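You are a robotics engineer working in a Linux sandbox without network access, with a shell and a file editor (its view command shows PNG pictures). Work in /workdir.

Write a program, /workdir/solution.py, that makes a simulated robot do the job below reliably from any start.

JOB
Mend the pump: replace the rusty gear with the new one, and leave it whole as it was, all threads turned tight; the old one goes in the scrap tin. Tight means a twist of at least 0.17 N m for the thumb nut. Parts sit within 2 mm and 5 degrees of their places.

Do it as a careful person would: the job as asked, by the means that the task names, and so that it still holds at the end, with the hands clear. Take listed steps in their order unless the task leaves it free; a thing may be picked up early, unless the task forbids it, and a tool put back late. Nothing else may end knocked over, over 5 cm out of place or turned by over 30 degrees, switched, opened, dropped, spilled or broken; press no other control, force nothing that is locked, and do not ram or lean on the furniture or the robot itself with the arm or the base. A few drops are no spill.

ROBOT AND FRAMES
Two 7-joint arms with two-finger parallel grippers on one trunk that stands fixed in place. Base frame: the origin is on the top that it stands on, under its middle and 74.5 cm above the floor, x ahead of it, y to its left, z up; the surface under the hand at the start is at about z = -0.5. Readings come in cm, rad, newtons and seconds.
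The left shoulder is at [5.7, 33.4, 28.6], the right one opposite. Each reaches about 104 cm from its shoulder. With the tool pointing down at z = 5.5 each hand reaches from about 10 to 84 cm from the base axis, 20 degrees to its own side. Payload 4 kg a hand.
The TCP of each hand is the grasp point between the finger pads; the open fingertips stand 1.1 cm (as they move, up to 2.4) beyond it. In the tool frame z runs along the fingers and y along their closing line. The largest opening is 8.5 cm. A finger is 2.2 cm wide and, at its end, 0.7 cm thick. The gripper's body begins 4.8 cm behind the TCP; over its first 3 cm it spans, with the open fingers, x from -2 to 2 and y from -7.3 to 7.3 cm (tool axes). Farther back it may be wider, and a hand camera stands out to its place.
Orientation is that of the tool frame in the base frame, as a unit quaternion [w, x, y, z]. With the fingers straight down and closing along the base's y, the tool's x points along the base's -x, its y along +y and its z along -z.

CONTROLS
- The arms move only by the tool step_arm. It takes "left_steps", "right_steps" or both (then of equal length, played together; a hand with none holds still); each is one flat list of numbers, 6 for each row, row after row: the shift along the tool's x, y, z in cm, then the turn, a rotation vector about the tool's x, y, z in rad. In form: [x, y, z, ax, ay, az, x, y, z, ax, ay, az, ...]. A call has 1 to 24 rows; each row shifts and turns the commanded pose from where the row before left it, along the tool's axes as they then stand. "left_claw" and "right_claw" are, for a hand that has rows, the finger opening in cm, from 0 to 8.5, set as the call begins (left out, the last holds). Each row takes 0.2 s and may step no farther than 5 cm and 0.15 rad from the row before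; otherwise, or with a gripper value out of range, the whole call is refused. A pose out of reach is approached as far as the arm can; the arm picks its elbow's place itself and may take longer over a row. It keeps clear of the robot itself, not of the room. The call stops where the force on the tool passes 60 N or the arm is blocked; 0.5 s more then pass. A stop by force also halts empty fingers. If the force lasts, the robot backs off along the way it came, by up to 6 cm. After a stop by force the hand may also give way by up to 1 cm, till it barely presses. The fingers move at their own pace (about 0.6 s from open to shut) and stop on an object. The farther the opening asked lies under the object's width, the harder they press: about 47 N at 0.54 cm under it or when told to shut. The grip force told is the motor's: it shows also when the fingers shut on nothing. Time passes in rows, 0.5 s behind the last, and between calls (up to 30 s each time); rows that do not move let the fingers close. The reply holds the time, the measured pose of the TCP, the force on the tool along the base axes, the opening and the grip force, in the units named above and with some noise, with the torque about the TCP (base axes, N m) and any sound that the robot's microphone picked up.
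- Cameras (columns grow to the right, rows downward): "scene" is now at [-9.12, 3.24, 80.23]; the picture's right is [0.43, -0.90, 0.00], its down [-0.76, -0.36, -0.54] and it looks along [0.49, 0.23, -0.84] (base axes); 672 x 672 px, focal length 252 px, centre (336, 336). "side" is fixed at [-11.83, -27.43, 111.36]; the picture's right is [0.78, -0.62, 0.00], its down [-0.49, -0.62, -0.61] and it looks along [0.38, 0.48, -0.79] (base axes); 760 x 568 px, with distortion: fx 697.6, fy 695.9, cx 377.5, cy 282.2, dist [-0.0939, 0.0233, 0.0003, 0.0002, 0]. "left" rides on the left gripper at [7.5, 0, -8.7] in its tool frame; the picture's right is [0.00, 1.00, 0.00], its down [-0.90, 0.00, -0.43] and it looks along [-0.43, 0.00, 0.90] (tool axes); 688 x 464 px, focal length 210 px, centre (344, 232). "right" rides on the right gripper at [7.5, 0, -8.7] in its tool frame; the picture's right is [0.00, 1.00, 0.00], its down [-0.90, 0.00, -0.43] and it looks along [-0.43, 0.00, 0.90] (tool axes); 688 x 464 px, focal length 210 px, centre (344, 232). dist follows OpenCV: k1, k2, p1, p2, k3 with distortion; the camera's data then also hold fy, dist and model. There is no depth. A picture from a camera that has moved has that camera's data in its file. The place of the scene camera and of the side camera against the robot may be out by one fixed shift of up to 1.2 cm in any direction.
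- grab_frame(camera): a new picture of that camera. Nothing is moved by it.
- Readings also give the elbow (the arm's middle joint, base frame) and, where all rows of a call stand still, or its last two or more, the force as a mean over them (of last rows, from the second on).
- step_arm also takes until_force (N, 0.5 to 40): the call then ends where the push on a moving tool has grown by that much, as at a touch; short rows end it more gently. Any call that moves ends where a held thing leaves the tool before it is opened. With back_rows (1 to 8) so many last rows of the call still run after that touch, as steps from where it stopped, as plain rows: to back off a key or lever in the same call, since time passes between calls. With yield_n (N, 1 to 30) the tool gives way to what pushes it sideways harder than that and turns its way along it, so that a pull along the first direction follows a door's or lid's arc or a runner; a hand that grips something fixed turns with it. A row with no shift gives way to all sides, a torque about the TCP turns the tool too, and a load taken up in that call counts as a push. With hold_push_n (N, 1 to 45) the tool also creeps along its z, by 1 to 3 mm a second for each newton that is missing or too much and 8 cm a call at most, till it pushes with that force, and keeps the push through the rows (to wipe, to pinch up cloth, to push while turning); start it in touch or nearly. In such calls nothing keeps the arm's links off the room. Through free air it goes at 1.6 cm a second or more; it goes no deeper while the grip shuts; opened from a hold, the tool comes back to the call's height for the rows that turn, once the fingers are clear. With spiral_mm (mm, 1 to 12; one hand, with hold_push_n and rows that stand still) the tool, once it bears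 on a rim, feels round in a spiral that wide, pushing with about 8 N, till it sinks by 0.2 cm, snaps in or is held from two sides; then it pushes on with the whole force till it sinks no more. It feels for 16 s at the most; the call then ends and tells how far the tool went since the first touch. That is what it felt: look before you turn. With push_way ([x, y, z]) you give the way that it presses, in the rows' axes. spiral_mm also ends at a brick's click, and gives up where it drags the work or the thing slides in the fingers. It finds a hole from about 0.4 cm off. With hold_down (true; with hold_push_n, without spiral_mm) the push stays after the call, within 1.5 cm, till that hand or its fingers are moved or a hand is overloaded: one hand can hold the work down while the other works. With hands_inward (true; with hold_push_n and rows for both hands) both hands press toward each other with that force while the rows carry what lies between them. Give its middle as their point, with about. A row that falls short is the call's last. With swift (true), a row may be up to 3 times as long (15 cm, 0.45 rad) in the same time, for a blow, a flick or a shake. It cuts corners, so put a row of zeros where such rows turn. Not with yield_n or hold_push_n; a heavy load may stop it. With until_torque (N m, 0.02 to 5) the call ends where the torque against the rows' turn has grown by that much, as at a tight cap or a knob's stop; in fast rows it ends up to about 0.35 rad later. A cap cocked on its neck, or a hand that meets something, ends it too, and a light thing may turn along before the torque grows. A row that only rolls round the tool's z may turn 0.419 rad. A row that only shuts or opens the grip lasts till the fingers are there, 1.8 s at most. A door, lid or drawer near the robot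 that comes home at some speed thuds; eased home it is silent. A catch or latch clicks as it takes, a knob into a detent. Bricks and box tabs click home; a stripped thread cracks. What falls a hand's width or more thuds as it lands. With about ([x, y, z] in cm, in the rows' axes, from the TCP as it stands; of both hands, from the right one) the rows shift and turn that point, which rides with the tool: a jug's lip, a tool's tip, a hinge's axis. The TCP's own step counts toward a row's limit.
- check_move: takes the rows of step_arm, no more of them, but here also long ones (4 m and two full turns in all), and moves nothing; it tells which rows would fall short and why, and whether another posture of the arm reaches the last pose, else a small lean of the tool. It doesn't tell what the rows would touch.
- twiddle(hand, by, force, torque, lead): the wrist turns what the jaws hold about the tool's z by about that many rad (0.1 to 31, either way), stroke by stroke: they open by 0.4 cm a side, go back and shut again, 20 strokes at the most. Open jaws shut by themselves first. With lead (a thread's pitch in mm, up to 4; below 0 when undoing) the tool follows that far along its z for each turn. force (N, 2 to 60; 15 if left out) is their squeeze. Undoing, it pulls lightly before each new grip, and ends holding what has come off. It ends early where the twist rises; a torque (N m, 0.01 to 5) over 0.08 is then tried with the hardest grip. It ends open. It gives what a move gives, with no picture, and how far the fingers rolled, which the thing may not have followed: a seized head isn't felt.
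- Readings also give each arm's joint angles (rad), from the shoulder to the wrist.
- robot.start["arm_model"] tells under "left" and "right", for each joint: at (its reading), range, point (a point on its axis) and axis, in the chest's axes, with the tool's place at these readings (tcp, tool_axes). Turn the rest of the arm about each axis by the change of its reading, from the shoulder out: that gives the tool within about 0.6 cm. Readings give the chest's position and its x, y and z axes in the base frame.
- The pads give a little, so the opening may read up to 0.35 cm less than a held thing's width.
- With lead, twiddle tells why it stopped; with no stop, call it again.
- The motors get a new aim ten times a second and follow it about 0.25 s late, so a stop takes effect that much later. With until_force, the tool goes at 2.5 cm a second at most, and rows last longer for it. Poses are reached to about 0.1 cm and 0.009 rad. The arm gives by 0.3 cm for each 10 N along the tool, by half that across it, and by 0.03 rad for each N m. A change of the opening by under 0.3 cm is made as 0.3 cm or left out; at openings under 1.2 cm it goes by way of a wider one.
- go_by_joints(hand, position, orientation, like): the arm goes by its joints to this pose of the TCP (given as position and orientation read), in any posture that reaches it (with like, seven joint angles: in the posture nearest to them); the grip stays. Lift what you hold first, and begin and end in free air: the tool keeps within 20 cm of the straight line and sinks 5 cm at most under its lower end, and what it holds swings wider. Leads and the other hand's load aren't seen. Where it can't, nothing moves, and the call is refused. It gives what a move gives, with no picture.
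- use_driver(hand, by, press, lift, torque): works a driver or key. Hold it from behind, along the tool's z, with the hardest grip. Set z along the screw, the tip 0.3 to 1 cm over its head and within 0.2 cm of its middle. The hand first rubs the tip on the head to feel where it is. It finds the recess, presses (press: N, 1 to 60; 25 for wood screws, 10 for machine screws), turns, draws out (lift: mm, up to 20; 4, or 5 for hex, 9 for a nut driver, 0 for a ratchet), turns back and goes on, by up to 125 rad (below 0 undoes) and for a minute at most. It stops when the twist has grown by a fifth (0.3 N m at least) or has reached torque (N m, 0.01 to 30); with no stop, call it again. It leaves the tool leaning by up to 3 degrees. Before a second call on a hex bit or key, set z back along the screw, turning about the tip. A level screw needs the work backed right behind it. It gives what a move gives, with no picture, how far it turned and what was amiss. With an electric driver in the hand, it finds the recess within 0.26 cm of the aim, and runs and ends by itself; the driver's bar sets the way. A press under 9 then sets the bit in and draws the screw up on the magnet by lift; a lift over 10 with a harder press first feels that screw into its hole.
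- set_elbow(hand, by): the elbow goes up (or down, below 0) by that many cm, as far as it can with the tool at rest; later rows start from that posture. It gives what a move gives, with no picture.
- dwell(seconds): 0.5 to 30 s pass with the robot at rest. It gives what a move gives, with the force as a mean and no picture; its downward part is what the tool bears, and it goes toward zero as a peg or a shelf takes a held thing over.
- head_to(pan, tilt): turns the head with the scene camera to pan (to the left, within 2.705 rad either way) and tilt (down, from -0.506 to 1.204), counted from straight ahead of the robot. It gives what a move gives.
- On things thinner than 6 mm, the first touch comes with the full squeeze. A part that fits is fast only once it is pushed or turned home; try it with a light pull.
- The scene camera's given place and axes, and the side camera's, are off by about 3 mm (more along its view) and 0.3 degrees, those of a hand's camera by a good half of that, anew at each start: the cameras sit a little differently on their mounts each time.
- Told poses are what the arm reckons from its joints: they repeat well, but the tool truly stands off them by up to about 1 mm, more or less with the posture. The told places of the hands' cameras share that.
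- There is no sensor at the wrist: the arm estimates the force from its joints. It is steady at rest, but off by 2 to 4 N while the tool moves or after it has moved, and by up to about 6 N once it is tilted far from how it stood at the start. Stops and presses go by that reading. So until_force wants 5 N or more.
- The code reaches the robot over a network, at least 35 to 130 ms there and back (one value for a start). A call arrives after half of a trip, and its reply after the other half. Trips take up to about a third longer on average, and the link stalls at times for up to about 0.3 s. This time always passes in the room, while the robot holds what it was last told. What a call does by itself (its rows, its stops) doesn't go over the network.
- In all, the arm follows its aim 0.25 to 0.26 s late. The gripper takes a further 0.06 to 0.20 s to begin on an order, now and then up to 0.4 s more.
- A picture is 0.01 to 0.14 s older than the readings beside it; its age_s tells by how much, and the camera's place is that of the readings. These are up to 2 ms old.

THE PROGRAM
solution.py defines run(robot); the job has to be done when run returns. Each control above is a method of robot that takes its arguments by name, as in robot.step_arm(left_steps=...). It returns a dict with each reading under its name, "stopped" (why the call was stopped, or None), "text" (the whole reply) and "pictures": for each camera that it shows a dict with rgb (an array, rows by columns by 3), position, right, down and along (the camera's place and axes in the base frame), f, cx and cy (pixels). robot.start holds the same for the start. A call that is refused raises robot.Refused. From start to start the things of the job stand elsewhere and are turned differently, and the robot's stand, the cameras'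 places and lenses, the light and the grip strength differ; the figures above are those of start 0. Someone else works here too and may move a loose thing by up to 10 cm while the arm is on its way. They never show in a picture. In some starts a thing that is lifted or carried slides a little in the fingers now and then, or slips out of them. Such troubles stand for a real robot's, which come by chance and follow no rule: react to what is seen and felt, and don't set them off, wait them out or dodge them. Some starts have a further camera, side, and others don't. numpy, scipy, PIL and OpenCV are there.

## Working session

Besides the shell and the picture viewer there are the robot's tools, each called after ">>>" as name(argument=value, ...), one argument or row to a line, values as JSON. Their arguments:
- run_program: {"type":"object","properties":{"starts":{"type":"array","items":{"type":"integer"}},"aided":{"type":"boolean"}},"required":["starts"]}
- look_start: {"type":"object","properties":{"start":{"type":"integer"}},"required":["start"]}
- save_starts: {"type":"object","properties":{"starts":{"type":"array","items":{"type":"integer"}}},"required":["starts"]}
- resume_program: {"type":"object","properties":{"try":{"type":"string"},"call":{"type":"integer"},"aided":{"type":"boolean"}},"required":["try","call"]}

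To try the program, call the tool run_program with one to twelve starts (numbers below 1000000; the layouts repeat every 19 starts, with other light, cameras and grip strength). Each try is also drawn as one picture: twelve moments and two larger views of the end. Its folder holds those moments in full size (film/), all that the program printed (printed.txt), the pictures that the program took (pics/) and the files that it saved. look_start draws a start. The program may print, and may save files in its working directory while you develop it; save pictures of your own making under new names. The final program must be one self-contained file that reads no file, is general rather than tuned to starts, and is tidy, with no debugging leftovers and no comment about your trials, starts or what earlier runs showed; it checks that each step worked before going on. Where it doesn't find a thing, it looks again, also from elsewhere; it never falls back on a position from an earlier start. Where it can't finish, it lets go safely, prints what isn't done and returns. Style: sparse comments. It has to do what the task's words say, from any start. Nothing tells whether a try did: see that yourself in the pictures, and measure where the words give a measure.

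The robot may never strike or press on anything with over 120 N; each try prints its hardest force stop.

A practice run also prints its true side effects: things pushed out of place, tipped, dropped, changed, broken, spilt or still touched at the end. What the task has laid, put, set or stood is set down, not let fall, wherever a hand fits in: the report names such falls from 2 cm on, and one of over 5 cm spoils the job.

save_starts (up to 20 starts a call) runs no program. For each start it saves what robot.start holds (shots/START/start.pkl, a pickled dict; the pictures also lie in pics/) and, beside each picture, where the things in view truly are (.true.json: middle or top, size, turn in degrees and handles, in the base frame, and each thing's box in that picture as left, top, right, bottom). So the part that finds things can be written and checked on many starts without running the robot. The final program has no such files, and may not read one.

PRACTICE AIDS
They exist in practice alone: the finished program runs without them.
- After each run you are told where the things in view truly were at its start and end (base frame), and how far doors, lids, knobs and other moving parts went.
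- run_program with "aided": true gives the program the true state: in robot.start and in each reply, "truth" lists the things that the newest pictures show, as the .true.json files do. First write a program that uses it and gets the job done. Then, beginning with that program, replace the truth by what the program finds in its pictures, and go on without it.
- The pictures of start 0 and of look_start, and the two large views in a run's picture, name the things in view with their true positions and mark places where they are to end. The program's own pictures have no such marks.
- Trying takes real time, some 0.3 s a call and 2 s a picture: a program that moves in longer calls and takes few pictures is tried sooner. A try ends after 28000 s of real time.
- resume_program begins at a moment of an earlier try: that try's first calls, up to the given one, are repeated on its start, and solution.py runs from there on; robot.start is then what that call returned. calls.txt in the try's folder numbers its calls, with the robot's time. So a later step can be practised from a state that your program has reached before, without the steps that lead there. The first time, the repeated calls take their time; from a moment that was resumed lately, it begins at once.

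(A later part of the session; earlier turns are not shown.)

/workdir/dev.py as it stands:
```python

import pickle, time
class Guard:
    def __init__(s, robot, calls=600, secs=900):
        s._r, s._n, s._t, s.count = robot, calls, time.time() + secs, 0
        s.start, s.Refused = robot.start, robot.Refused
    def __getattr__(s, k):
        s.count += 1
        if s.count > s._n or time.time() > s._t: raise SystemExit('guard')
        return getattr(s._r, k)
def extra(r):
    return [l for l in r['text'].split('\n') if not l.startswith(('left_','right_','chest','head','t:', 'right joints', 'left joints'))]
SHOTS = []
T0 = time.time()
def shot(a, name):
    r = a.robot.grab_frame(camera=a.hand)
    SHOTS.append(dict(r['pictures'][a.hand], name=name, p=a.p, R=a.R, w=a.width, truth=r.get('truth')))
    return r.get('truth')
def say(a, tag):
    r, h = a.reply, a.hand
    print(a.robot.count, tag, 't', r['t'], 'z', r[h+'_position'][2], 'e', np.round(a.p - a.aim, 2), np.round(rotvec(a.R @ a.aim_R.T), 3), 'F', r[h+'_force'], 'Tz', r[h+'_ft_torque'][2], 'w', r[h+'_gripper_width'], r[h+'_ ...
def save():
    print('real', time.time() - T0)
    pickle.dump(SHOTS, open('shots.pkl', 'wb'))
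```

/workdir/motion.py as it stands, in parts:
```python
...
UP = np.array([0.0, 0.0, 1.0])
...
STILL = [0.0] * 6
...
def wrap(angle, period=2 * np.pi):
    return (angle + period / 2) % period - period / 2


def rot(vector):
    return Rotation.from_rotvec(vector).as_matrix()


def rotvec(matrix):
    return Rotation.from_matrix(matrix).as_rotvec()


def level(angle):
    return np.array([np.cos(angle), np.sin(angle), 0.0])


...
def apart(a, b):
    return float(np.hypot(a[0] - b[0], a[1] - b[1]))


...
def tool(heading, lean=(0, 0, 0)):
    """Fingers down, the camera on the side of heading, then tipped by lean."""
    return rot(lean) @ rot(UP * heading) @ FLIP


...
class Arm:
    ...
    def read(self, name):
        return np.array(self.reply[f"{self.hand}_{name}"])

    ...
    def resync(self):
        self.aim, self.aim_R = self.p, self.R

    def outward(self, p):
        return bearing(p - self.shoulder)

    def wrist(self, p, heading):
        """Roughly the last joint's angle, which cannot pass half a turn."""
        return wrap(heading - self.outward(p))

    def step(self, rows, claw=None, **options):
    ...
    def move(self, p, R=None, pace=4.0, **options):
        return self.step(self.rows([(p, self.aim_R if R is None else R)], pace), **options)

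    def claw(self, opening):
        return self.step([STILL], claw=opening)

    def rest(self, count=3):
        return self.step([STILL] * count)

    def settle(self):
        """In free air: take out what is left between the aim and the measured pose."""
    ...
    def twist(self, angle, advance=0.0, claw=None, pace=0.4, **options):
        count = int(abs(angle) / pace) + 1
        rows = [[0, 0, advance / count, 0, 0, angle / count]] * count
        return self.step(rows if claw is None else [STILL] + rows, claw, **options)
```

```bash
cd /workdir
cat > exp.py <<'E'

import sys
def run(robot):
    sys.stdout = open('log.txt', 'w', buffering=1)
    try: job(Guard(robot, 400, 1500))
    finally: save()

def job(robot):
    T = {t['name']: t for t in robot.start['truth']}
    F = {}
    def upd(truth):
        for t in truth: T[t['name']] = t
        b = T['pump body']; F['c'] = np.r_[b['centre'][:2], b['foot_top_z'][0]]; F['yaw'] = np.radians(b['yaw'])
        return truth
    upd([])
    P = lambda u, v, w: F['c'] + rot(UP * F['yaw']) @ [u, v, w]
    a, idle = sorted([Arm(robot, h, robot.start) for h in ('left', 'right')], key=lambda a: abs(apart(a.shoulder, F['c']) - 47))
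    print(a.hand)
    side = np.sign(idle.shoulder[1])
    cands = [idle.shoulder + 36 * level(side * x) + 16 * UP for x in np.arange(-0.3, 1.4, 0.1)]
    cands = [p for p in cands if (rot(-UP * F['yaw']) @ (p - F['c']))[1] < 22] or [idle.p + 10 * UP]
    idle.move(cands[-1], tool(idle.heading + idle.outward(cands[-1]) - idle.outward(idle.p))); say(idle, 'park')
    zb = F['c'][2]
    def at(p, z): return np.r_[p[:2], zb + z]
    def views(p, name, rels, z=9.6, back=3.0):
        for rel in rels:
            h = a.outward(p) + rel
            if a.move(at(p - back * level(h), z), tool(h), claw=8.5): say(a, 'SHORT')
            a.rest(1)
            tr = upd(shot(a, name))
        return tr
    def show(tr, name): print('    ', [(t['centre'], t['yaw'], t['tilt']) for t in tr if t['name'] == name])
    a.move(at(F['c'], 22), tool(a.outward(F['c']) + np.clip(a.wrist(a.aim, a.heading), -2.4, 2.4))); a.rest(1); shot(a, 'over')
    s = np.sign(a.wrist(a.aim, a.heading))
    tr = views(F['c'], 'pump', s * np.array([2.36, 0.8, -0.8, -2.36]))
    n = min([t for t in tr if t['name'] == 'thumb nut'], key=lambda t: abs(wrap(t['yaw'] - T['pump body']['yaw'], 360)) + 200 * t['centre'][2])
    p = min([P(u, v, 0) for u in (-4.5, 4.5) for v in (-2.6, 2.6)], key=lambda q: apart(q, n['centre']))
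    p = (p + n['centre']) / 2
    def ang():
        tr = robot.grab_frame(camera=a.hand)['truth']
        return -wrap([t['yaw'] for t in tr if t['name'] == 'thumb nut' and apart(t['centre'], p) < 1][0] - [t['yaw'] for t in tr if t['name'] in ('pump body', 'pump cover')][-1], 360)
    a.move(at(p, 10), tool(a.outward(p) + 2.7), claw=3.3); a.settle(); a.move(at(p, 7.6), until_force=8)
    def back():
        a.claw(3.3); a.resync(); a.move(at(p, 7.6), tool(a.heading)); a.twist(a.wrist(p, a.heading) - 1.5)
    out = [ang()]
    a.twist(1.5, claw=0); out.append(('fast', float(a.read('finger_force')), ang()))
    a.twist(1.0, pace=0.05); out.append(('slow', ang()))
    a.claw(3.3); out.append(('open', ang()))
    a.twist(-1.2, claw=0); out.append(('undo', ang()))
    for w in (2.22, 2.12, 2.0, 0):
        back()
        a.twist(1.5, claw=w, pace=0.15); out.append((float(a.read('finger_force')), ang()))
    for tq in (0.17, 0.3):
        back(); a.twist(-1.0, claw=0)
        a.reply = robot.twiddle(hand=a.hand, by=2.5, torque=tq, lead=1.25); a.resync(); say(a, 'tw'); out.append(('tw', tq, ang()))
    print('ANG', out)
    back(); a.twist(-1.0, claw=0); a.twist(0.3); a.rest(4); L = [(ang(), a.read('ft_torque')[2])]
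    for i in range(10):
        a.step([[0, 0, 0, 0, 0, 0.09]] + [STILL] * 4); L.append((ang(), float(a.read('ft_torque')[2]), round(rotvec(a.R @ a.aim_R.T)[2], 3)))
    print('RAMP', np.round(L[1:], 3).tolist())
    a.claw(3.3); a.resync(); a.move(at(p, 11), tool(a.heading))
    for k in range(3):
        g = np.array(T['new gear']['centre'])
        show(views(g, 'gear', [2.0, 0, -2.0] if k == 0 else [-1.0]), 'new gear')
        if apart(g, T['new gear']['centre']) < 0.2: break
    if T['new gear']['tilt'] > 3: return
    g = np.array(T['new gear']['centre'])
    a.move(at(g, 9), tool(a.heading), claw=2.6); a.settle()
    for k in range(4):
        a.move(at(g, 5.4), until_force=8); a.claw(0); say(a, 'grip'); show(shot(a, 'gripnew'), 'new gear')
        for q, z in ((g, 12.8), (F['c'] * 0.4 + g * 0.6, 13), (g, 12.8), (g, 5.9)):
            if a.move(at(q, z)): say(a, 'STOP')
        show(upd(shot(a, 'heldnew')), 'new gear')
        if a.width < 0.5: break
        a.move(at(g, 5.0), pace=0.15, until_force=6); a.claw(2.6); a.resync(); a.move(at(g, 9), tool(a.heading)); show(upd(shot(a, 'leftnew')), 'new gear')
        if apart(g, T['new gear']['centre']) > 0.3: break
    a.move(at(a.p, 12))
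E
cat motion.py dev.py exp.py > solution.py; python3 -c "import solution"
```

```text
(no output)
```

>>> run_program(
  starts=[20,21,22,23,25,26,27,29,31,35,36,37],
  aided=true,
)

```text
start 20: the program ran to its end; ended at 191 s after 156 calls; force stops 0; side effects: none; picture: runs/009_start20/film.png
truly, at the start (base frame, cm): drive gear middle [33.0, 17.8, 4.8], turned -90.0 degrees; new gear middle [43.4, 2.3, 3.6], turned -55.0 degrees; pump cover middle [33.0, 16.0, 5.6], turned -90.0 degrees; thumb nut middle [30.4, 20.5, 6.4], turned -90.0 degrees; thumb nut middle [35.6, 20.5, 6.4], turned -90.0 degrees; thumb nut middle [30.4, 11.5, 6.4], turned 5.0 degrees; thumb nut middle [35.6, 11.5, 6.4], turned -90.0 degrees; rusty gear middle [33.0, 14.2, 4.1], turned -75.0 degrees; pump scrap top [34.7, 39.5, 1.6], turned -90.0 degrees; pump body middle [33.0, 16.0, 4.0], turned -90.0 degrees; scrap tin middle [34.7, 39.5, 2.7], turned -90.0 degrees; pump board middle [33.5, 16.0, 1.1], turned -90.0 degrees; leaflet middle [59.3, 15.4, 13.0], turned -90.0 degrees
truly, at the end (base frame, cm): drive gear middle [33.0, 17.8, 4.8], turned -90.0 degrees; new gear middle [43.3, 2.3, 3.6], turned -56.0 degrees; pump cover middle [33.0, 16.0, 5.6], turned -90.0 degrees; thumb nut middle [30.4, 20.5, 6.4], turned -100.0 degrees; thumb nut middle [35.6, 20.5, 6.4], turned -90.0 degrees; thumb nut middle [30.4, 11.5, 6.4], turned 5.0 degrees; thumb nut middle [35.6, 11.5, 6.4], turned -90.0 degrees; rusty gear middle [33.0, 14.2, 4.1], turned -75.0 degrees; pump scrap top [34.7, 39.5, 1.6], turned -90.0 degrees; pump body middle [33.0, 16.0, 4.0], turned -90.0 degrees; leaflet middle [59.3, 15.4, 13.0], turned -90.0 degrees; pump board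 middle [33.5, 16.0, 1.1], turned -90.0 degrees; scrap tin middle [34.7, 39.5, 2.7], turned -90.0 degrees

start 21: the program ran to its end; ended at 139 s after 100 calls; force stops 0; side effects: none; picture: runs/009_start21/film.png
truly, at the start (base frame, cm): drive gear middle [28.0, 25.0, 4.8], turned -78.0 degrees; new gear middle [35.3, 14.5, 3.5], turned -41.0 degrees; pump cover middle [28.4, 23.2, 5.5], turned -78.0 degrees; thumb nut middle [24.9, 27.1, 6.4], turned -78.0 degrees; thumb nut middle [30.0, 28.2, 6.4], turned -78.0 degrees; thumb nut middle [26.8, 18.3, 6.5], turned -16.0 degrees; thumb nut middle [31.9, 19.4, 6.5], turned -93.0 degrees; rusty gear middle [28.8, 21.5, 4.0], turned -63.0 degrees; pump scrap top [25.0, 46.5, 1.6], turned -78.0 degrees; pump body middle [28.4, 23.2, 3.9], turned -78.0 degrees; pump board middle [28.9, 23.3, 1.0], turned -78.0 degrees; leaflet middle [54.0, 28.2, 13.0], turned -78.0 degrees; scrap tin middle [25.0, 46.5, 2.7], turned -78.0 degrees
truly, at the end (base frame, cm): drive gear middle [28.0, 24.9, 4.8], turned -78.0 degrees; new gear middle [35.3, 14.5, 3.5], turned -41.0 degrees; pump cover middle [28.4, 23.2, 5.5], turned -78.0 degrees; thumb nut middle [24.9, 27.0, 6.4], turned -89.0 degrees; thumb nut middle [30.0, 28.1, 6.4], turned -78.0 degrees; thumb nut middle [26.8, 18.2, 6.5], turned -16.0 degrees; thumb nut middle [31.9, 19.3, 6.5], turned -93.0 degrees; rusty gear middle [28.8, 21.4, 4.0], turned -63.0 degrees; pump scrap top [25.0, 46.5, 1.6], turned -78.0 degrees; pump body middle [28.4, 23.2, 3.9], turned -78.0 degrees; pump board middle [28.9, 23.3, 1.0], turned -78.0 degrees; leaflet middle [54.0, 28.2, 13.0], turned -78.0 degrees; scrap tin middle [25.0, 46.5, 2.7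], turned -78.0 degrees

start 22: the program ran to its end; ended at 158 s after 116 calls; force stops 0; side effects: none; picture: runs/009_start22/film.png
truly, at the start (base frame, cm): drive gear middle [32.4, 22.5, 4.9], turned -82.0 degrees; new gear middle [45.3, 16.4, 3.7], turned 145.0 degrees; pump cover middle [32.7, 20.7, 5.7], turned -82.0 degrees; thumb nut middle [29.4, 24.8, 6.5], turned -82.0 degrees; thumb nut middle [34.6, 25.6, 6.6], turned 94.0 degrees; thumb nut middle [30.7, 15.9, 6.6], turned 79.0 degrees; thumb nut middle [35.9, 16.7, 6.7], turned 143.0 degrees; rusty gear middle [32.9, 19.0, 4.2], turned -67.0 degrees; pump scrap top [30.8, 44.2, 1.7], turned -82.0 degrees; pump body middle [32.7, 20.7, 4.1], turned -82.0 degrees; scrap tin middle [30.8, 44.2, 2.8], turned -82.0 degrees; pump board middle [33.2, 20.8, 1.2], turned -82.0 degrees; leaflet middle [58.4, 25.8, 13.1], turned -81.0 degrees
truly, at the end (base frame, cm): drive gear middle [32.4, 22.5, 4.9], turned -82.0 degrees; new gear middle [41.8, 17.8, 3.7], turned 149.0 degrees; pump cover middle [32.7, 20.7, 5.7], turned -82.0 degrees; thumb nut middle [29.5, 24.8, 6.5], turned -94.0 degrees; thumb nut middle [34.6, 25.5, 6.6], turned 94.0 degrees; thumb nut middle [30.7, 15.9, 6.6], turned 79.0 degrees; thumb nut middle [35.9, 16.6, 6.7], turned 143.0 degrees; rusty gear middle [32.9, 18.9, 4.2], turned -67.0 degrees; pump scrap top [30.8, 44.2, 1.7], turned -82.0 degrees; leaflet middle [58.4, 25.8, 13.1], turned -81.0 degrees; pump body middle [32.7, 20.7, 4.1], turned -82.0 degrees; pump board middle [33.2, 20.8, 1.2], turned -82.0 degrees; scrap tin middle [30.8, 44.2, 2.8], turned -82.0 degrees

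start 23: the program ran to its end; ended at 179 s after 150 calls; force stops 0; side effects: none; picture: runs/009_start23/film.png
truly, at the start (base frame, cm): drive gear middle [39.2, -14.5, 4.8], turned -36.0 degrees; new gear middle [55.6, -30.1, 3.5], turned -88.0 degrees; pump cover middle [40.6, -15.6, 5.5], turned -36.0 degrees; thumb nut middle [35.5, -15.0, 6.6], turned -48.0 degrees; thumb nut middle [38.5, -10.8, 6.5], turned -11.0 degrees; thumb nut middle [42.7, -20.3, 6.4], turned -36.0 degrees; thumb nut middle [45.8, -16.1, 6.4], turned 155.0 degrees; rusty gear middle [42.1, -16.6, 4.0], turned -21.0 degrees; pump scrap top [22.5, -0.5, 1.6], turned -36.0 degrees; leaflet middle [56.0, 5.4, 12.9], turned -36.0 degrees; pump body middle [40.6, -15.6, 3.9], turned -36.0 degrees; pump board middle [40.9, -15.2, 1.0], turned -36.0 degrees; scrap tin middle [22.5, -0.5, 2.7], turned -36.0 degrees
truly, at the end (base frame, cm): drive gear middle [39.2, -14.5, 4.8], turned -37.0 degrees; new gear middle [55.6, -30.0, 3.5], turned -88.0 degrees; pump cover middle [40.6, -15.6, 5.5], turned -37.0 degrees; thumb nut middle [35.5, -15.0, 6.6], turned -49.0 degrees; thumb nut middle [38.6, -10.8, 6.5], turned -12.0 degrees; thumb nut middle [42.7, -20.4, 6.4], turned -48.0 degrees; thumb nut middle [45.8, -16.2, 6.4], turned 154.0 degrees; rusty gear middle [42.1, -16.7, 4.0], turned -22.0 degrees; pump scrap top [22.5, -0.5, 1.6], turned -36.0 degrees; pump body middle [40.7, -15.6, 3.9], turned -37.0 degrees; pump board middle [40.9, -15.2, 1.0], turned -36.0 degrees; leaflet middle [56.0, 5.4, 12.9], turned -36.0 degrees

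start 25: the program ran to its end; ended at 205 s after 156 calls; force stops 0; side effects: none; picture: runs/009_start25/film.png
truly, at the start (base frame, cm): drive gear middle [34.2, 11.7, 4.7], turned -120.0 degrees; new gear middle [24.6, -5.8, 3.4], turned -111.0 degrees; pump cover middle [33.3, 10.2, 5.4], turned -120.0 degrees; thumb nut middle [33.4, 15.4, 6.3], turned 42.0 degrees; thumb nut middle [37.9, 12.7, 6.4], turned 75.0 degrees; thumb nut middle [28.8, 7.6, 6.4], turned 172.0 degrees; thumb nut middle [33.3, 5.0, 6.2], turned -120.0 degrees; rusty gear middle [32.4, 8.6, 3.9], turned -105.0 degrees; pump scrap top [46.5, 29.7, 1.5], turned -120.0 degrees; leaflet middle [55.4, -4.6, 12.8], turned -120.0 degrees; pump body middle [33.3, 10.2, 3.8], turned -120.0 degrees; pump board middle [33.8, 9.9, 0.9], turned -120.0 degrees; scrap tin middle [46.5, 29.7, 2.6], turned -120.0 degrees
truly, at the end (base frame, cm): drive gear middle [34.3, 11.7, 4.7], turned -121.0 degrees; new gear middle [24.5, -5.8, 3.4], turned -113.0 degrees; pump cover middle [33.3, 10.2, 5.4], turned -121.0 degrees; thumb nut middle [33.4, 15.4, 6.3], turned 41.0 degrees; thumb nut middle [37.9, 12.7, 6.4], turned 74.0 degrees; thumb nut middle [28.8, 7.6, 6.4], turned 171.0 degrees; thumb nut middle [33.3, 5.0, 6.2], turned -132.0 degrees; rusty gear middle [32.4, 8.6, 3.9], turned -106.0 degrees; pump scrap top [46.5, 29.7, 1.5], turned -120.0 degrees; pump body middle [33.4, 10.2, 3.8], turned -121.0 degrees; pump board middle [33.8, 9.9, 0.9], turned -120.0 degrees; leaflet middle [55.4, -4.6, 12.8], turned -120.0 degrees; scrap tin middle [46.5, 29.7, 2.6], turned -120.0 degrees

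start 26: the program ran to its end; ended at 167 s after 114 calls; force stops 0; side effects: none; picture: runs/009_start26/film.png
truly, at the start (base frame, cm): drive gear middle [48.2, -4.5, 4.1], turned -13.0 degrees; new gear middle [66.5, 2.8, 2.9], turned 89.0 degrees; pump cover middle [50.0, -4.9, 4.9], turned -13.0 degrees; thumb nut middle [45.0, -6.4, 5.7], turned -13.0 degrees; thumb nut middle [46.2, -1.3, 5.7], turned -13.0 degrees; thumb nut middle [53.8, -8.4, 5.7], turned -13.0 degrees; thumb nut middle [54.9, -3.3, 5.9], turned 167.0 degrees; rusty gear middle [51.7, -5.3, 3.4], turned 2.0 degrees; pump scrap top [27.4, 1.9, 0.9], turned -13.0 degrees; leaflet middle [55.8, 20.4, 12.3], turned -13.0 degrees; pump body middle [50.0, -4.9, 3.3], turned -13.0 degrees; scrap tin middle [27.4, 1.9, 2.0], turned -13.0 degrees; pump board middle [50.1, -4.4, 0.4], turned -13.0 degrees
truly, at the end (base frame, cm): drive gear middle [48.2, -4.5, 4.1], turned -13.0 degrees; new gear middle [72.0, -1.6, 2.8], turned 89.0 degrees; pump cover middle [50.0, -4.9, 4.9], turned -13.0 degrees; thumb nut middle [45.0, -6.4, 5.7], turned -25.0 degrees; thumb nut middle [46.2, -1.3, 5.7], turned -13.0 degrees; thumb nut middle [53.7, -8.4, 5.7], turned -13.0 degrees; thumb nut middle [54.9, -3.4, 5.9], turned 167.0 degrees; rusty gear middle [51.7, -5.3, 3.4], turned 2.0 degrees; pump scrap top [27.4, 1.9, 0.9], turned -13.0 degrees; leaflet middle [55.8, 20.4, 12.3], turned -13.0 degrees; pump body middle [50.0, -4.9, 3.3], turned -13.0 degrees; pump board middle [50.1, -4.4, 0.4], turned -13.0 degrees; scrap tin middle [27.4, 1.9, 2.0], turned -13.0 degrees

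start 27: the program ran to its end; ended at 205 s after 156 calls; force stops 0; side effects: none; picture: runs/009_start27/film.png
truly, at the start (base frame, cm): drive gear middle [34.1, 8.8, 4.6], turned -125.0 degrees; new gear middle [24.0, -13.6, 3.3], turned -69.0 degrees; pump cover middle [33.1, 7.3, 5.3], turned -125.0 degrees; thumb nut middle [33.6, 12.5, 6.3], turned 149.0 degrees; thumb nut middle [37.8, 9.5, 6.3], turned -170.0 degrees; thumb nut middle [28.4, 5.1, 6.2], turned -125.0 degrees; thumb nut middle [32.6, 2.1, 6.3], turned -26.0 degrees; rusty gear middle [32.0, 5.8, 3.8], turned -110.0 degrees; pump scrap top [47.9, 25.6, 1.4], turned -125.0 degrees; leaflet middle [54.3, -7.7, 12.7], turned -125.0 degrees; scrap tin middle [47.9, 25.6, 2.5], turned -125.0 degrees; pump body middle [33.1, 7.3, 3.7], turned -125.0 degrees; pump board middle [33.5, 7.0, 0.8], turned -125.0 degrees
truly, at the end (base frame, cm): drive gear middle [34.1, 8.7, 4.6], turned -125.0 degrees; new gear middle [24.0, -13.5, 3.3], turned -69.0 degrees; pump cover middle [33.1, 7.3, 5.3], turned -125.0 degrees; thumb nut middle [33.6, 12.4, 6.3], turned 149.0 degrees; thumb nut middle [37.8, 9.4, 6.3], turned -170.0 degrees; thumb nut middle [28.4, 5.1, 6.2], turned -137.0 degrees; thumb nut middle [32.6, 2.1, 6.3], turned -26.0 degrees; rusty gear middle [32.0, 5.8, 3.8], turned -110.0 degrees; pump scrap top [47.9, 25.6, 1.4], turned -125.0 degrees; pump body middle [33.1, 7.3, 3.7], turned -125.0 degrees; pump board middle [33.5, 7.0, 0.8], turned -125.0 degrees; leaflet middle [54.3, -7.7, 12.7], turned -125.0 degrees

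start 29: the program ran to its end; ended at 147 s after 112 calls; force stops 0; side effects: none; picture: runs/009_start29/film.png
truly, at the start (base frame, cm): drive gear middle [46.6, 15.2, 4.5], turned -150.0 degrees; new gear middle [32.1, -0.5, 3.2], turned 64.0 degrees; pump cover middle [45.0, 14.3, 5.2], turned -150.0 degrees; thumb nut middle [47.6, 18.8, 6.1], turned -49.0 degrees; thumb nut middle [50.2, 14.4, 6.1], turned -150.0 degrees; thumb nut middle [39.8, 14.3, 6.1], turned -150.0 degrees; thumb nut middle [42.4, 9.8, 6.2], turned -106.0 degrees; rusty gear middle [43.5, 13.4, 3.7], turned -135.0 degrees; pump scrap top [66.0, 24.9, 1.3], turned -150.0 degrees; leaflet middle [57.3, -9.5, 12.6], turned -150.0 degrees; pump body middle [45.0, 14.3, 3.6], turned -150.0 degrees; pump board middle [45.3, 13.9, 0.7], turned -150.0 degrees; scrap tin middle [66.0, 24.9, 2.4], turned -150.0 degrees
truly, at the end (base frame, cm): drive gear middle [46.5, 15.2, 4.5], turned -150.0 degrees; new gear middle [32.1, -0.5, 3.2], turned 64.0 degrees; pump cover middle [45.0, 14.3, 5.2], turned -150.0 degrees; thumb nut middle [47.6, 18.8, 6.1], turned -49.0 degrees; thumb nut middle [50.2, 14.3, 6.1], turned -163.0 degrees; thumb nut middle [39.8, 14.3, 6.1], turned -150.0 degrees; thumb nut middle [42.4, 9.8, 6.2], turned -106.0 degrees; rusty gear middle [43.4, 13.4, 3.7], turned -135.0 degrees; pump scrap top [66.0, 24.9, 1.3], turned -150.0 degrees; pump body middle [45.0, 14.3, 3.6], turned -150.0 degrees; pump board middle [45.3, 13.9, 0.7], turned -150.0 degrees; leaflet middle [57.3, -9.5, 12.6], turned -150.0 degrees; scrap tin middle [66.0, 24.9, 2.4], turned -150.0 degrees

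start 31: the program ran to its end; ended at 186 s after 154 calls; force stops 0; side effects: none; picture: runs/009_start31/film.png
truly, at the start (base frame, cm): drive gear middle [29.0, 26.1, 4.6], turned -82.0 degrees; new gear middle [39.5, 9.5, 3.4], turned -89.0 degrees; pump cover middle [29.2, 24.4, 5.4], turned -82.0 degrees; thumb nut middle [26.0, 28.5, 6.5], turned -131.0 degrees; thumb nut middle [31.2, 29.2, 6.5], turned -116.0 degrees; thumb nut middle [27.2, 19.6, 6.2], turned -82.0 degrees; thumb nut middle [32.4, 20.3, 6.3], turned -178.0 degrees; rusty gear middle [29.4, 22.6, 3.9], turned -67.0 degrees; pump scrap top [27.5, 47.9, 1.4], turned -82.0 degrees; pump body middle [29.2, 24.4, 3.8], turned -82.0 degrees; pump board middle [29.7, 24.4, 0.9], turned -82.0 degrees; leaflet middle [54.8, 28.6, 12.8], turned -82.0 degrees; scrap tin middle [27.5, 47.9, 2.5], turned -82.0 degrees
truly, at the end (base frame, cm): drive gear middle [29.0, 26.2, 4.6], turned -83.0 degrees; new gear middle [39.5, 9.6, 3.4], turned -90.0 degrees; pump cover middle [29.2, 24.4, 5.4], turned -82.0 degrees; thumb nut middle [26.0, 28.5, 6.5], turned -131.0 degrees; thumb nut middle [31.2, 29.2, 6.5], turned -116.0 degrees; thumb nut middle [27.2, 19.6, 6.2], turned -94.0 degrees; thumb nut middle [32.4, 20.3, 6.3], turned -178.0 degrees; rusty gear middle [29.4, 22.6, 3.9], turned -68.0 degrees; pump scrap top [27.5, 47.9, 1.4], turned -82.0 degrees; pump body middle [29.2, 24.4, 3.8], turned -82.0 degrees; pump board middle [29.7, 24.4, 0.9], turned -82.0 degrees; leaflet middle [54.8, 28.6, 12.8], turned -82.0 degrees; scrap tin middle [27.5, 47.9, 2.5], turned -82.0 degrees

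start 35: the program ran to its end; ended at 210 s after 150 calls; force stops 0; side effects: none; picture: runs/009_start35/film.png
truly, at the start (base frame, cm): drive gear middle [22.9, -10.7, 4.2], turned -83.0 degrees; new gear middle [36.0, -19.8, 3.0], turned 103.0 degrees; pump cover middle [23.2, -12.5, 5.0], turned -83.0 degrees; thumb nut middle [20.0, -8.4, 5.9], turned 74.0 degrees; thumb nut middle [25.1, -7.7, 5.8], turned -83.0 degrees; thumb nut middle [21.2, -17.3, 6.0], turned -66.0 degrees; thumb nut middle [26.3, -16.6, 5.8], turned -83.0 degrees; rusty gear middle [23.4, -14.3, 3.5], turned -68.0 degrees; pump scrap top [21.6, 11.0, 1.0], turned -83.0 degrees; leaflet middle [49.8, -10.1, 12.4], turned -82.0 degrees; pump body middle [23.2, -12.5, 3.4], turned -83.0 degrees; scrap tin middle [21.6, 11.0, 2.1], turned -83.0 degrees; pump board middle [23.6, -12.4, 0.5], turned -83.0 degrees
truly, at the end (base frame, cm): drive gear middle [22.9, -10.7, 4.2], turned -83.0 degrees; new gear middle [36.1, -19.7, 3.0], turned 103.0 degrees; pump cover middle [23.1, -12.5, 5.0], turned -83.0 degrees; thumb nut middle [20.0, -8.3, 5.9], turned 74.0 degrees; thumb nut middle [25.1, -7.7, 5.8], turned -93.0 degrees; thumb nut middle [21.2, -17.3, 6.0], turned -66.0 degrees; thumb nut middle [26.3, -16.6, 5.8], turned -83.0 degrees; rusty gear middle [23.4, -14.2, 3.5], turned -68.0 degrees; pump scrap top [21.6, 11.0, 1.0], turned -83.0 degrees; leaflet middle [49.8, -10.1, 12.4], turned -82.0 degrees; pump body middle [23.1, -12.5, 3.4], turned -83.0 degrees; pump board middle [23.6, -12.4, 0.5], turned -83.0 degrees; scrap tin middle [21.6, 11.0, 2.1], turned -83.0 degrees

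start 36: the program ran to its end; ended at 150 s after 102 calls; force stops 0; side effects: none; picture: runs/009_start36/film.png
truly, at the start (base frame, cm): drive gear middle [32.5, 7.8, 4.3], turned -130.0 degrees; new gear middle [19.9, -7.3, 3.0], turned 70.0 degrees; pump cover middle [31.4, 6.4, 5.0], turned -130.0 degrees; thumb nut middle [32.2, 11.6, 5.9], turned -130.0 degrees; thumb nut middle [36.2, 8.3, 6.0], turned -174.0 degrees; thumb nut middle [26.5, 4.6, 5.9], turned -130.0 degrees; thumb nut middle [30.5, 1.3, 6.0], turned -89.0 degrees; rusty gear middle [30.2, 5.1, 3.5], turned -115.0 degrees; pump scrap top [47.5, 23.6, 1.1], turned -130.0 degrees; scrap tin middle [47.5, 23.6, 2.2], turned -130.0 degrees; leaflet middle [51.4, -10.1, 12.5], turned -130.0 degrees; pump body middle [31.4, 6.4, 3.4], turned -130.0 degrees; pump board middle [31.8, 6.1, 0.5], turned -130.0 degrees
truly, at the end (base frame, cm): drive gear middle [32.5, 7.8, 4.3], turned -130.0 degrees; new gear middle [19.9, -7.3, 3.0], turned 70.0 degrees; pump cover middle [31.4, 6.4, 5.0], turned -130.0 degrees; thumb nut middle [32.3, 11.6, 5.9], turned -143.0 degrees; thumb nut middle [36.2, 8.2, 6.0], turned -174.0 degrees; thumb nut middle [26.5, 4.7, 5.9], turned -130.0 degrees; thumb nut middle [30.5, 1.3, 6.0], turned -89.0 degrees; rusty gear middle [30.2, 5.1, 3.5], turned -115.0 degrees; pump scrap top [47.5, 23.6, 1.1], turned -130.0 degrees; pump body middle [31.4, 6.4, 3.4], turned -130.0 degrees; pump board middle [31.8, 6.1, 0.5], turned -130.0 degrees; leaflet middle [51.4, -10.1, 12.5], turned -130.0 degrees; scrap tin middle [47.5, 23.6, 2.2], turned -130.0 degrees

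start 37: the program ran to its end; ended at 193 s after 154 calls; force stops 0; side effects: none; picture: runs/009_start37/film.png
truly, at the start (base frame, cm): drive gear middle [30.3, 21.7, 4.4], turned -81.0 degrees; new gear middle [39.5, 25.0, 3.1], turned 108.0 degrees; pump cover middle [30.6, 19.9, 5.1], turned -81.0 degrees; thumb nut middle [27.3, 24.0, 6.0], turned -81.0 degrees; thumb nut middle [32.5, 24.8, 6.2], turned 136.0 degrees; thumb nut middle [28.8, 15.1, 6.2], turned 150.0 degrees; thumb nut middle [33.9, 15.9, 6.2], turned 54.0 degrees; rusty gear middle [30.9, 18.1, 3.6], turned -66.0 degrees; pump scrap top [28.4, 43.4, 1.2], turned -81.0 degrees; scrap tin middle [28.4, 43.4, 2.3], turned -81.0 degrees; leaflet middle [56.3, 24.0, 12.6], turned -81.0 degrees; pump body middle [30.6, 19.9, 3.5], turned -81.0 degrees; pump board middle [31.1, 20.0, 0.6], turned -81.0 degrees
truly, at the end (base frame, cm): drive gear middle [30.3, 21.7, 4.4], turned -81.0 degrees; new gear middle [39.5, 25.1, 3.1], turned 108.0 degrees; pump cover middle [30.6, 19.9, 5.1], turned -81.0 degrees; thumb nut middle [27.3, 23.9, 6.0], turned -92.0 degrees; thumb nut middle [32.4, 24.7, 6.2], turned 136.0 degrees; thumb nut middle [28.8, 15.0, 6.2], turned 150.0 degrees; thumb nut middle [33.9, 15.8, 6.2], turned 54.0 degrees; rusty gear middle [30.9, 18.1, 3.6], turned -66.0 degrees; pump scrap top [28.4, 43.4, 1.2], turned -81.0 degrees; pump body middle [30.6, 19.9, 3.5], turned -81.0 degrees; pump board middle [31.1, 20.0, 0.6], turned -81.0 degrees; leaflet middle [56.3, 24.0, 12.6], turned -81.0 degrees; scrap tin middle [28.4, 43.4, 2.3], turned -81.0 degrees
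```

```bash
cd /workdir; for d in runs/009*; do echo $d $(head -1 $d/log.txt) $(tail -1 $d/log.txt); grep -e ANG $d/log.txt | tr -d "'" | sed 's/\.0//g'; grep -e SHORT -e STOP $d/log.txt | sed 's/.*j7//' | cut -c1-200; done
```

```text
runs/009_start20 right real 391.8063597679138
ANG [-0, (fast, 33.7, 13), (slow, 14), (open, 14), (undo, -41), (17.1, 4), (18.6, 5), (18.5, 5), (33.3, 12), (tw, 0.17, 7), (tw, 0.3, 12)]
runs/009_start21 right real 301.5824134349823
ANG [-0, (fast, 36.3, 14), (slow, 15), (open, 15), (undo, -35), (19.5, 6), (17.6, 7), (17.9, 7), (35.4, 13), (tw, 0.17, 8), (tw, 0.3, 13)]
runs/009_start22 right real 317.83397126197815
ANG [-0, (fast, 44.5, 15), (slow, 16), (open, 16), (undo, -19), (16.9, 3), (17.1, 3), (17.3, 4), (44.5, 14), (tw, 0.17, 7), (tw, 0.3, 14)]
 -2.04 ['stopped in row 2 (right hand): the held thing left the tool; the commanded pose is now the measured one']
runs/009_start23 right real 349.08345341682434
ANG [-0, (fast, 34.7, 13), (slow, 14), (open, 14), (undo, -55), (19.2, 5), (16.6, 5), (16.8, 6), (35.5, 13), (tw, 0.17, 2), (tw, 0.3, 13)]
runs/009_start25 right real 374.8800857067108
ANG [-0, (fast, 33.4, 14), (slow, 15), (open, 15), (undo, -42), (18.8, 6), (19.6, 6), (19.5, 7), (34, 12), (tw, 0.17, 1), (tw, 0.3, 12)]
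runs/009_start26 right real 341.88820815086365
ANG [-0, (fast, 33.6, 13), (slow, 14), (open, 14), (undo, -50), (19.1, 5), (19.5, 5), (19.3, 6), (33.6, 12), (tw, 0.17, 7), (tw, 0.3, 13)]
runs/009_start27 right real 378.2134635448456
ANG [-0, (fast, 40.5, 15), (slow, 16), (open, 16), (undo, -50), (18.7, 4), (19.5, 5), (22.7, 7), (40.4, 13), (tw, 0.17, 6), (tw, 0.3, 12)]
runs/009_start29 left real 323.7434666156769
ANG [-0, (fast, 43.5, 13), (slow, 13), (open, 13), (undo, -34), (20.8, 4), (17.4, 4), (17.8, 4), (43.4, 13), (tw, 0.17, 7), (tw, 0.3, 13)]
 3.056 ['left hand out of reach, approached as far as the arm can: row 3 (row 3: joint 6, 7 at its end (1 is at the shoulder); short by 0.1 cm and 0.087 rad)']
 3.06 ['left hand out of reach, approached as far as the arm can: row 1 (row 1: joint 6, 7 at its end (1 is at the shoulder); short by 0.3 cm and 0.14 rad)']
 3.063 ['left hand out of reach, approached as far as the arm can: row 1 (row 1: joint 6, 7 at its end (1 is at the shoulder); short by 0.2 cm and 0.14 rad)']
 -2.351 ['left hand out of reach, approached as far as the arm can: row 3 (row 3: the arm would meet the other arm; short by 0.6 cm and 0.0 rad)']
 -2.55 ['left hand out of reach, approached as far as the arm can: row 2 (row 2: the arm would meet the other arm; short by 0.5 cm and 0.07 rad)']
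 -2.55 ['left hand out of reach, approached as far as the arm can: row 1 (row 1: the arm would meet the other arm; short by 0.3 cm and 0.14 rad)']
 -2.55 ['left hand out of reach, approached as far as the arm can: row 1 (row 1: the arm would meet the other arm; short by 3.9 cm and 0.0 rad)']
 -2.55 ['left hand out of reach, approached as far as the arm can: row 1 (row 1: the arm would meet the other arm; short by 2.5 cm and 0.0 rad)']
 -2.55 ['left hand out of reach, approached as far as the arm can: row 1 (row 1: the arm would meet the other arm; short by 3.9 cm and 0.0 rad)']
 -2.55 ['left hand out of reach, approached as far as the arm can: row 1 (row 1: the arm would meet the other arm; short by 3.1 cm and 0.0 rad)']
runs/009_start31 right real 317.7295606136322
ANG [-0, (fast, 34.4, 14), (slow, 15), (open, 15), (undo, -35), (18.4, 7), (17.3, 7), (18, 7), (35.1, 13), (tw, 0.17, 7), (tw, 0.3, 13)]
runs/009_start35 left real 384.27898120880127
ANG [-0, (fast, 39.3, 13), (slow, 14), (open, 14), (undo, -37), (17.4, 3), (18.3, 4), (19.8, 4), (39.7, 12), (tw, 0.17, -0), (tw, 0.3, 11)]
runs/009_start36 right real 297.4439046382904
ANG [-0, (fast, 46.9, 15), (slow, 16), (open, 16), (undo, -53), (15.8, 2), (16.7, 2), (17.9, 3), (47.2, 14), (tw, 0.17, 4), (tw, 0.3, 14)]
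runs/009_start37 right real 388.7506055831909
ANG [-0, (fast, 33.9, 14), (slow, 15), (open, 15), (undo, -36), (18.2, 6), (19.4, 7), (19.4, 7), (33.8, 13), (tw, 0.17, 9), (tw, 0.3, 13)]
```

```bash
cd /workdir
for s in 20 27; do grep RAMP runs/009_start$s/log.txt; done; for s in 20 22 23 25 26 27 31 35 37; do echo $s $(awk '/RAMP/{f=1;next} f' runs/009_start$s/log.txt | grep '^  ' | tr -d ' ()\n' | sed 's/\.0,/,/g;s/\[\[/[/g' | cut -c40-330); done
python3 -c "
import cv2,numpy as np,glob
a=cv2.imread('runs/009_start29/film.png');print(a.shape)
cv2.imwrite('/tmp/a.png',a[int(a.shape[0]*0.55):])
"
```

```text
RAMP [[-19.0, 0.15, -0.004], [-14.0, 0.08, -0.004], [-9.0, 0.13, -0.004], [-4.0, 0.29, -0.0], [1.0, 0.2, 0.001], [5.0, 0.38, -0.004], [8.0, 0.3, 0.005], [10.0, 0.25, 0.004], [10.0, 0.25, 0.001], [10.0, 0.17, 0.002]]
RAMP [[-22.0, -0.1, -0.001], [-17.0, 0.04, -0.003], [-12.0, 0.1, 0.003], [-7.0, -0.14, -0.001], [-2.0, -0.08, 0.004], [3.0, 0.02, 0.004], [7.0, 0.18, 0.008], [10.0, 0.49, 0.004], [12.0, 0.14, 0.007], [12.0, 0.03, 0.003]]
20 ,0][43.3,2.2,4.1],-55,0][43.3,2.3,3.6],-55,0][43.4,2.3,3.6],-55,1][43.4,2.3,4.0],-55,1][43.4,2.3,3.6],-55,0][43.4,2.3,3.6],-56,1][43.4,2.3,4.1],-56,0][43.3,2.3,3.6],-56,0][43.4,2.3,3.6],-56,1][43.4,2.2,4.0],-56,0][43.3,2.3,3.6],-56,0]
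22 45,0][41.8,17.8,3.7],149,0]
23 ,-88,1][55.6,-30.1,4.0],-88,1][55.7,-30.1,3.5],-88,0][55.7,-30.1,3.5],-88,1][55.6,-30.1,4.0],-88,1][55.7,-30.1,3.5],-88,0][55.6,-30,3.5],-87,1][55.5,-30,4.0],-87,1][55.6,-30,3.5],-87,0][55.6,-30,3.5],-87,0][55.6,-30,4.0],-88,0][55.6,-30,3.5],-88,0]
25 -111,0][24.6,-5.8,3.9],-111,1][24.5,-5.7,3.4],-111,0][24.6,-5.7,3.4],-111,1][24.6,-5.8,3.6],-113,0][24.6,-5.8,3.4],-113,0][24.6,-5.8,3.4],-113,1][24.6,-5.8,3.9],-113,0][24.6,-5.7,3.4],-113,0][24.6,-5.7,3.4],-113,0][24.6,-5.7,3.9],-113,0][24.5,-5.8,3.4],-113,0]
26 30][72.1,-1.8,2.8],89,30]
27 ,0][24,-13.7,3.8],-69,0][24,-13.6,3.3],-69,0][24,-13.6,3.3],-69,0][24,-13.5,3.8],-69,0][23.9,-13.6,3.3],-69,0][24,-13.6,3.3],-69,1][24,-13.7,3.9],-69,0][24,-13.6,3.3],-69,0][24,-13.6,3.3],-69,1][23.9,-13.6,3.8],-69,1][24,-13.5,3.3],-69,0]
31 ,1][39.5,9.6,3.9],-90,1][39.5,9.5,3.4],-90,0][39.5,9.5,3.4],-90,0][39.5,9.6,3.9],-90,0][39.5,9.6,3.4],-90,0][39.5,9.6,3.4],-90,0][39.5,9.6,3.9],-90,0][39.5,9.6,3.4],-90,0][39.5,9.6,3.4],-90,0][39.5,9.6,4.0],-90,0][39.5,9.6,3.4],-90,0]
35 ,1][36,-19.7,3.5],103,1][36,-19.7,3.0],103,0][36,-19.7,3.0],103,0][36,-19.7,3.5],103,0][36,-19.7,3.0],103,0][36,-19.7,3.0],103,0][36.1,-19.7,3.5],103,0][36.1,-19.7,3.0],103,0][36.1,-19.7,3.0],103,1][36.1,-19.7,3.5],103,1][36.1,-19.7,3.0],103,0]
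37 ][39.5,25,3.7],108,0][39.5,25.1,3.1],108,0][39.4,25,3.1],108,1][39.4,25,3.6],108,1][39.5,25,3.1],108,0][39.4,25,3.1],108,1][39.5,25.1,3.8],108,1][39.4,25,3.1],108,0][39.4,25,3.1],108,0][39.5,25.1,3.7],108,0][39.5,25.1,3.1],108,0]
(1000, 1280, 3)
```

View /tmp/a.png

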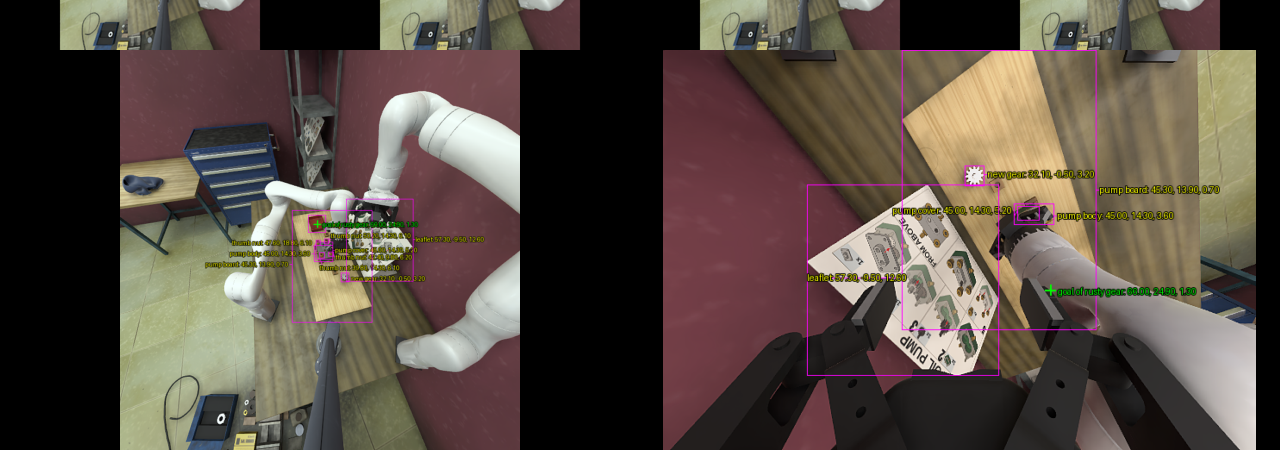

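```bash
cd /workdir && python3 -c "
import pickle,numpy as np,cv2,collections
S=pickle.load(open('runs/007_start9/shots.pkl','rb'))
print(collections.Counter(s['name'] for s in S))
def g(n,k=0,S=S): return [s for s in S if s['name']==n][k]
S2=pickle.load(open('runs/009_start21/shots.pkl','rb'))
def crop(s,y=190): return cv2.resize(s['rgb'][y-90:y+90,244:444],None,fx=2.6,fy=2.6,interpolation=cv2.INTER_CUBIC)
c=[crop(g('open',1)),crop(g('empty',1)),crop(g('covered',2)),crop(g('gear',1,S2)),crop(g('nut',0)),crop(g('cover',1)),crop(g('heldnut',0),280),crop(g('heldold'),270),crop(g('heldcover',1),270)]
cv2.imwrite('/tmp/b.png',np.vstack([np.hstack(c[i*3:i*3+3]) for i in range(3)])[:,:,::-1])
"
```

```text
Counter({'screw': 16, 'heldnut': 8, 'nut': 8, 'pump': 4, 'pump1': 4, 'setnut': 4, 'leftnut': 4, 'covered': 4, 'pump2': 4, 'open': 3, 'empty': 3, 'gear': 3, 'cover': 3, 'gripcover': 2, 'heldcover': 2, 'tin': 2, 'mended': 2, 'over': 1, 'gripold': 1, 'heldold': 1, 'gripnew': 1, 'heldnew': 1})
```

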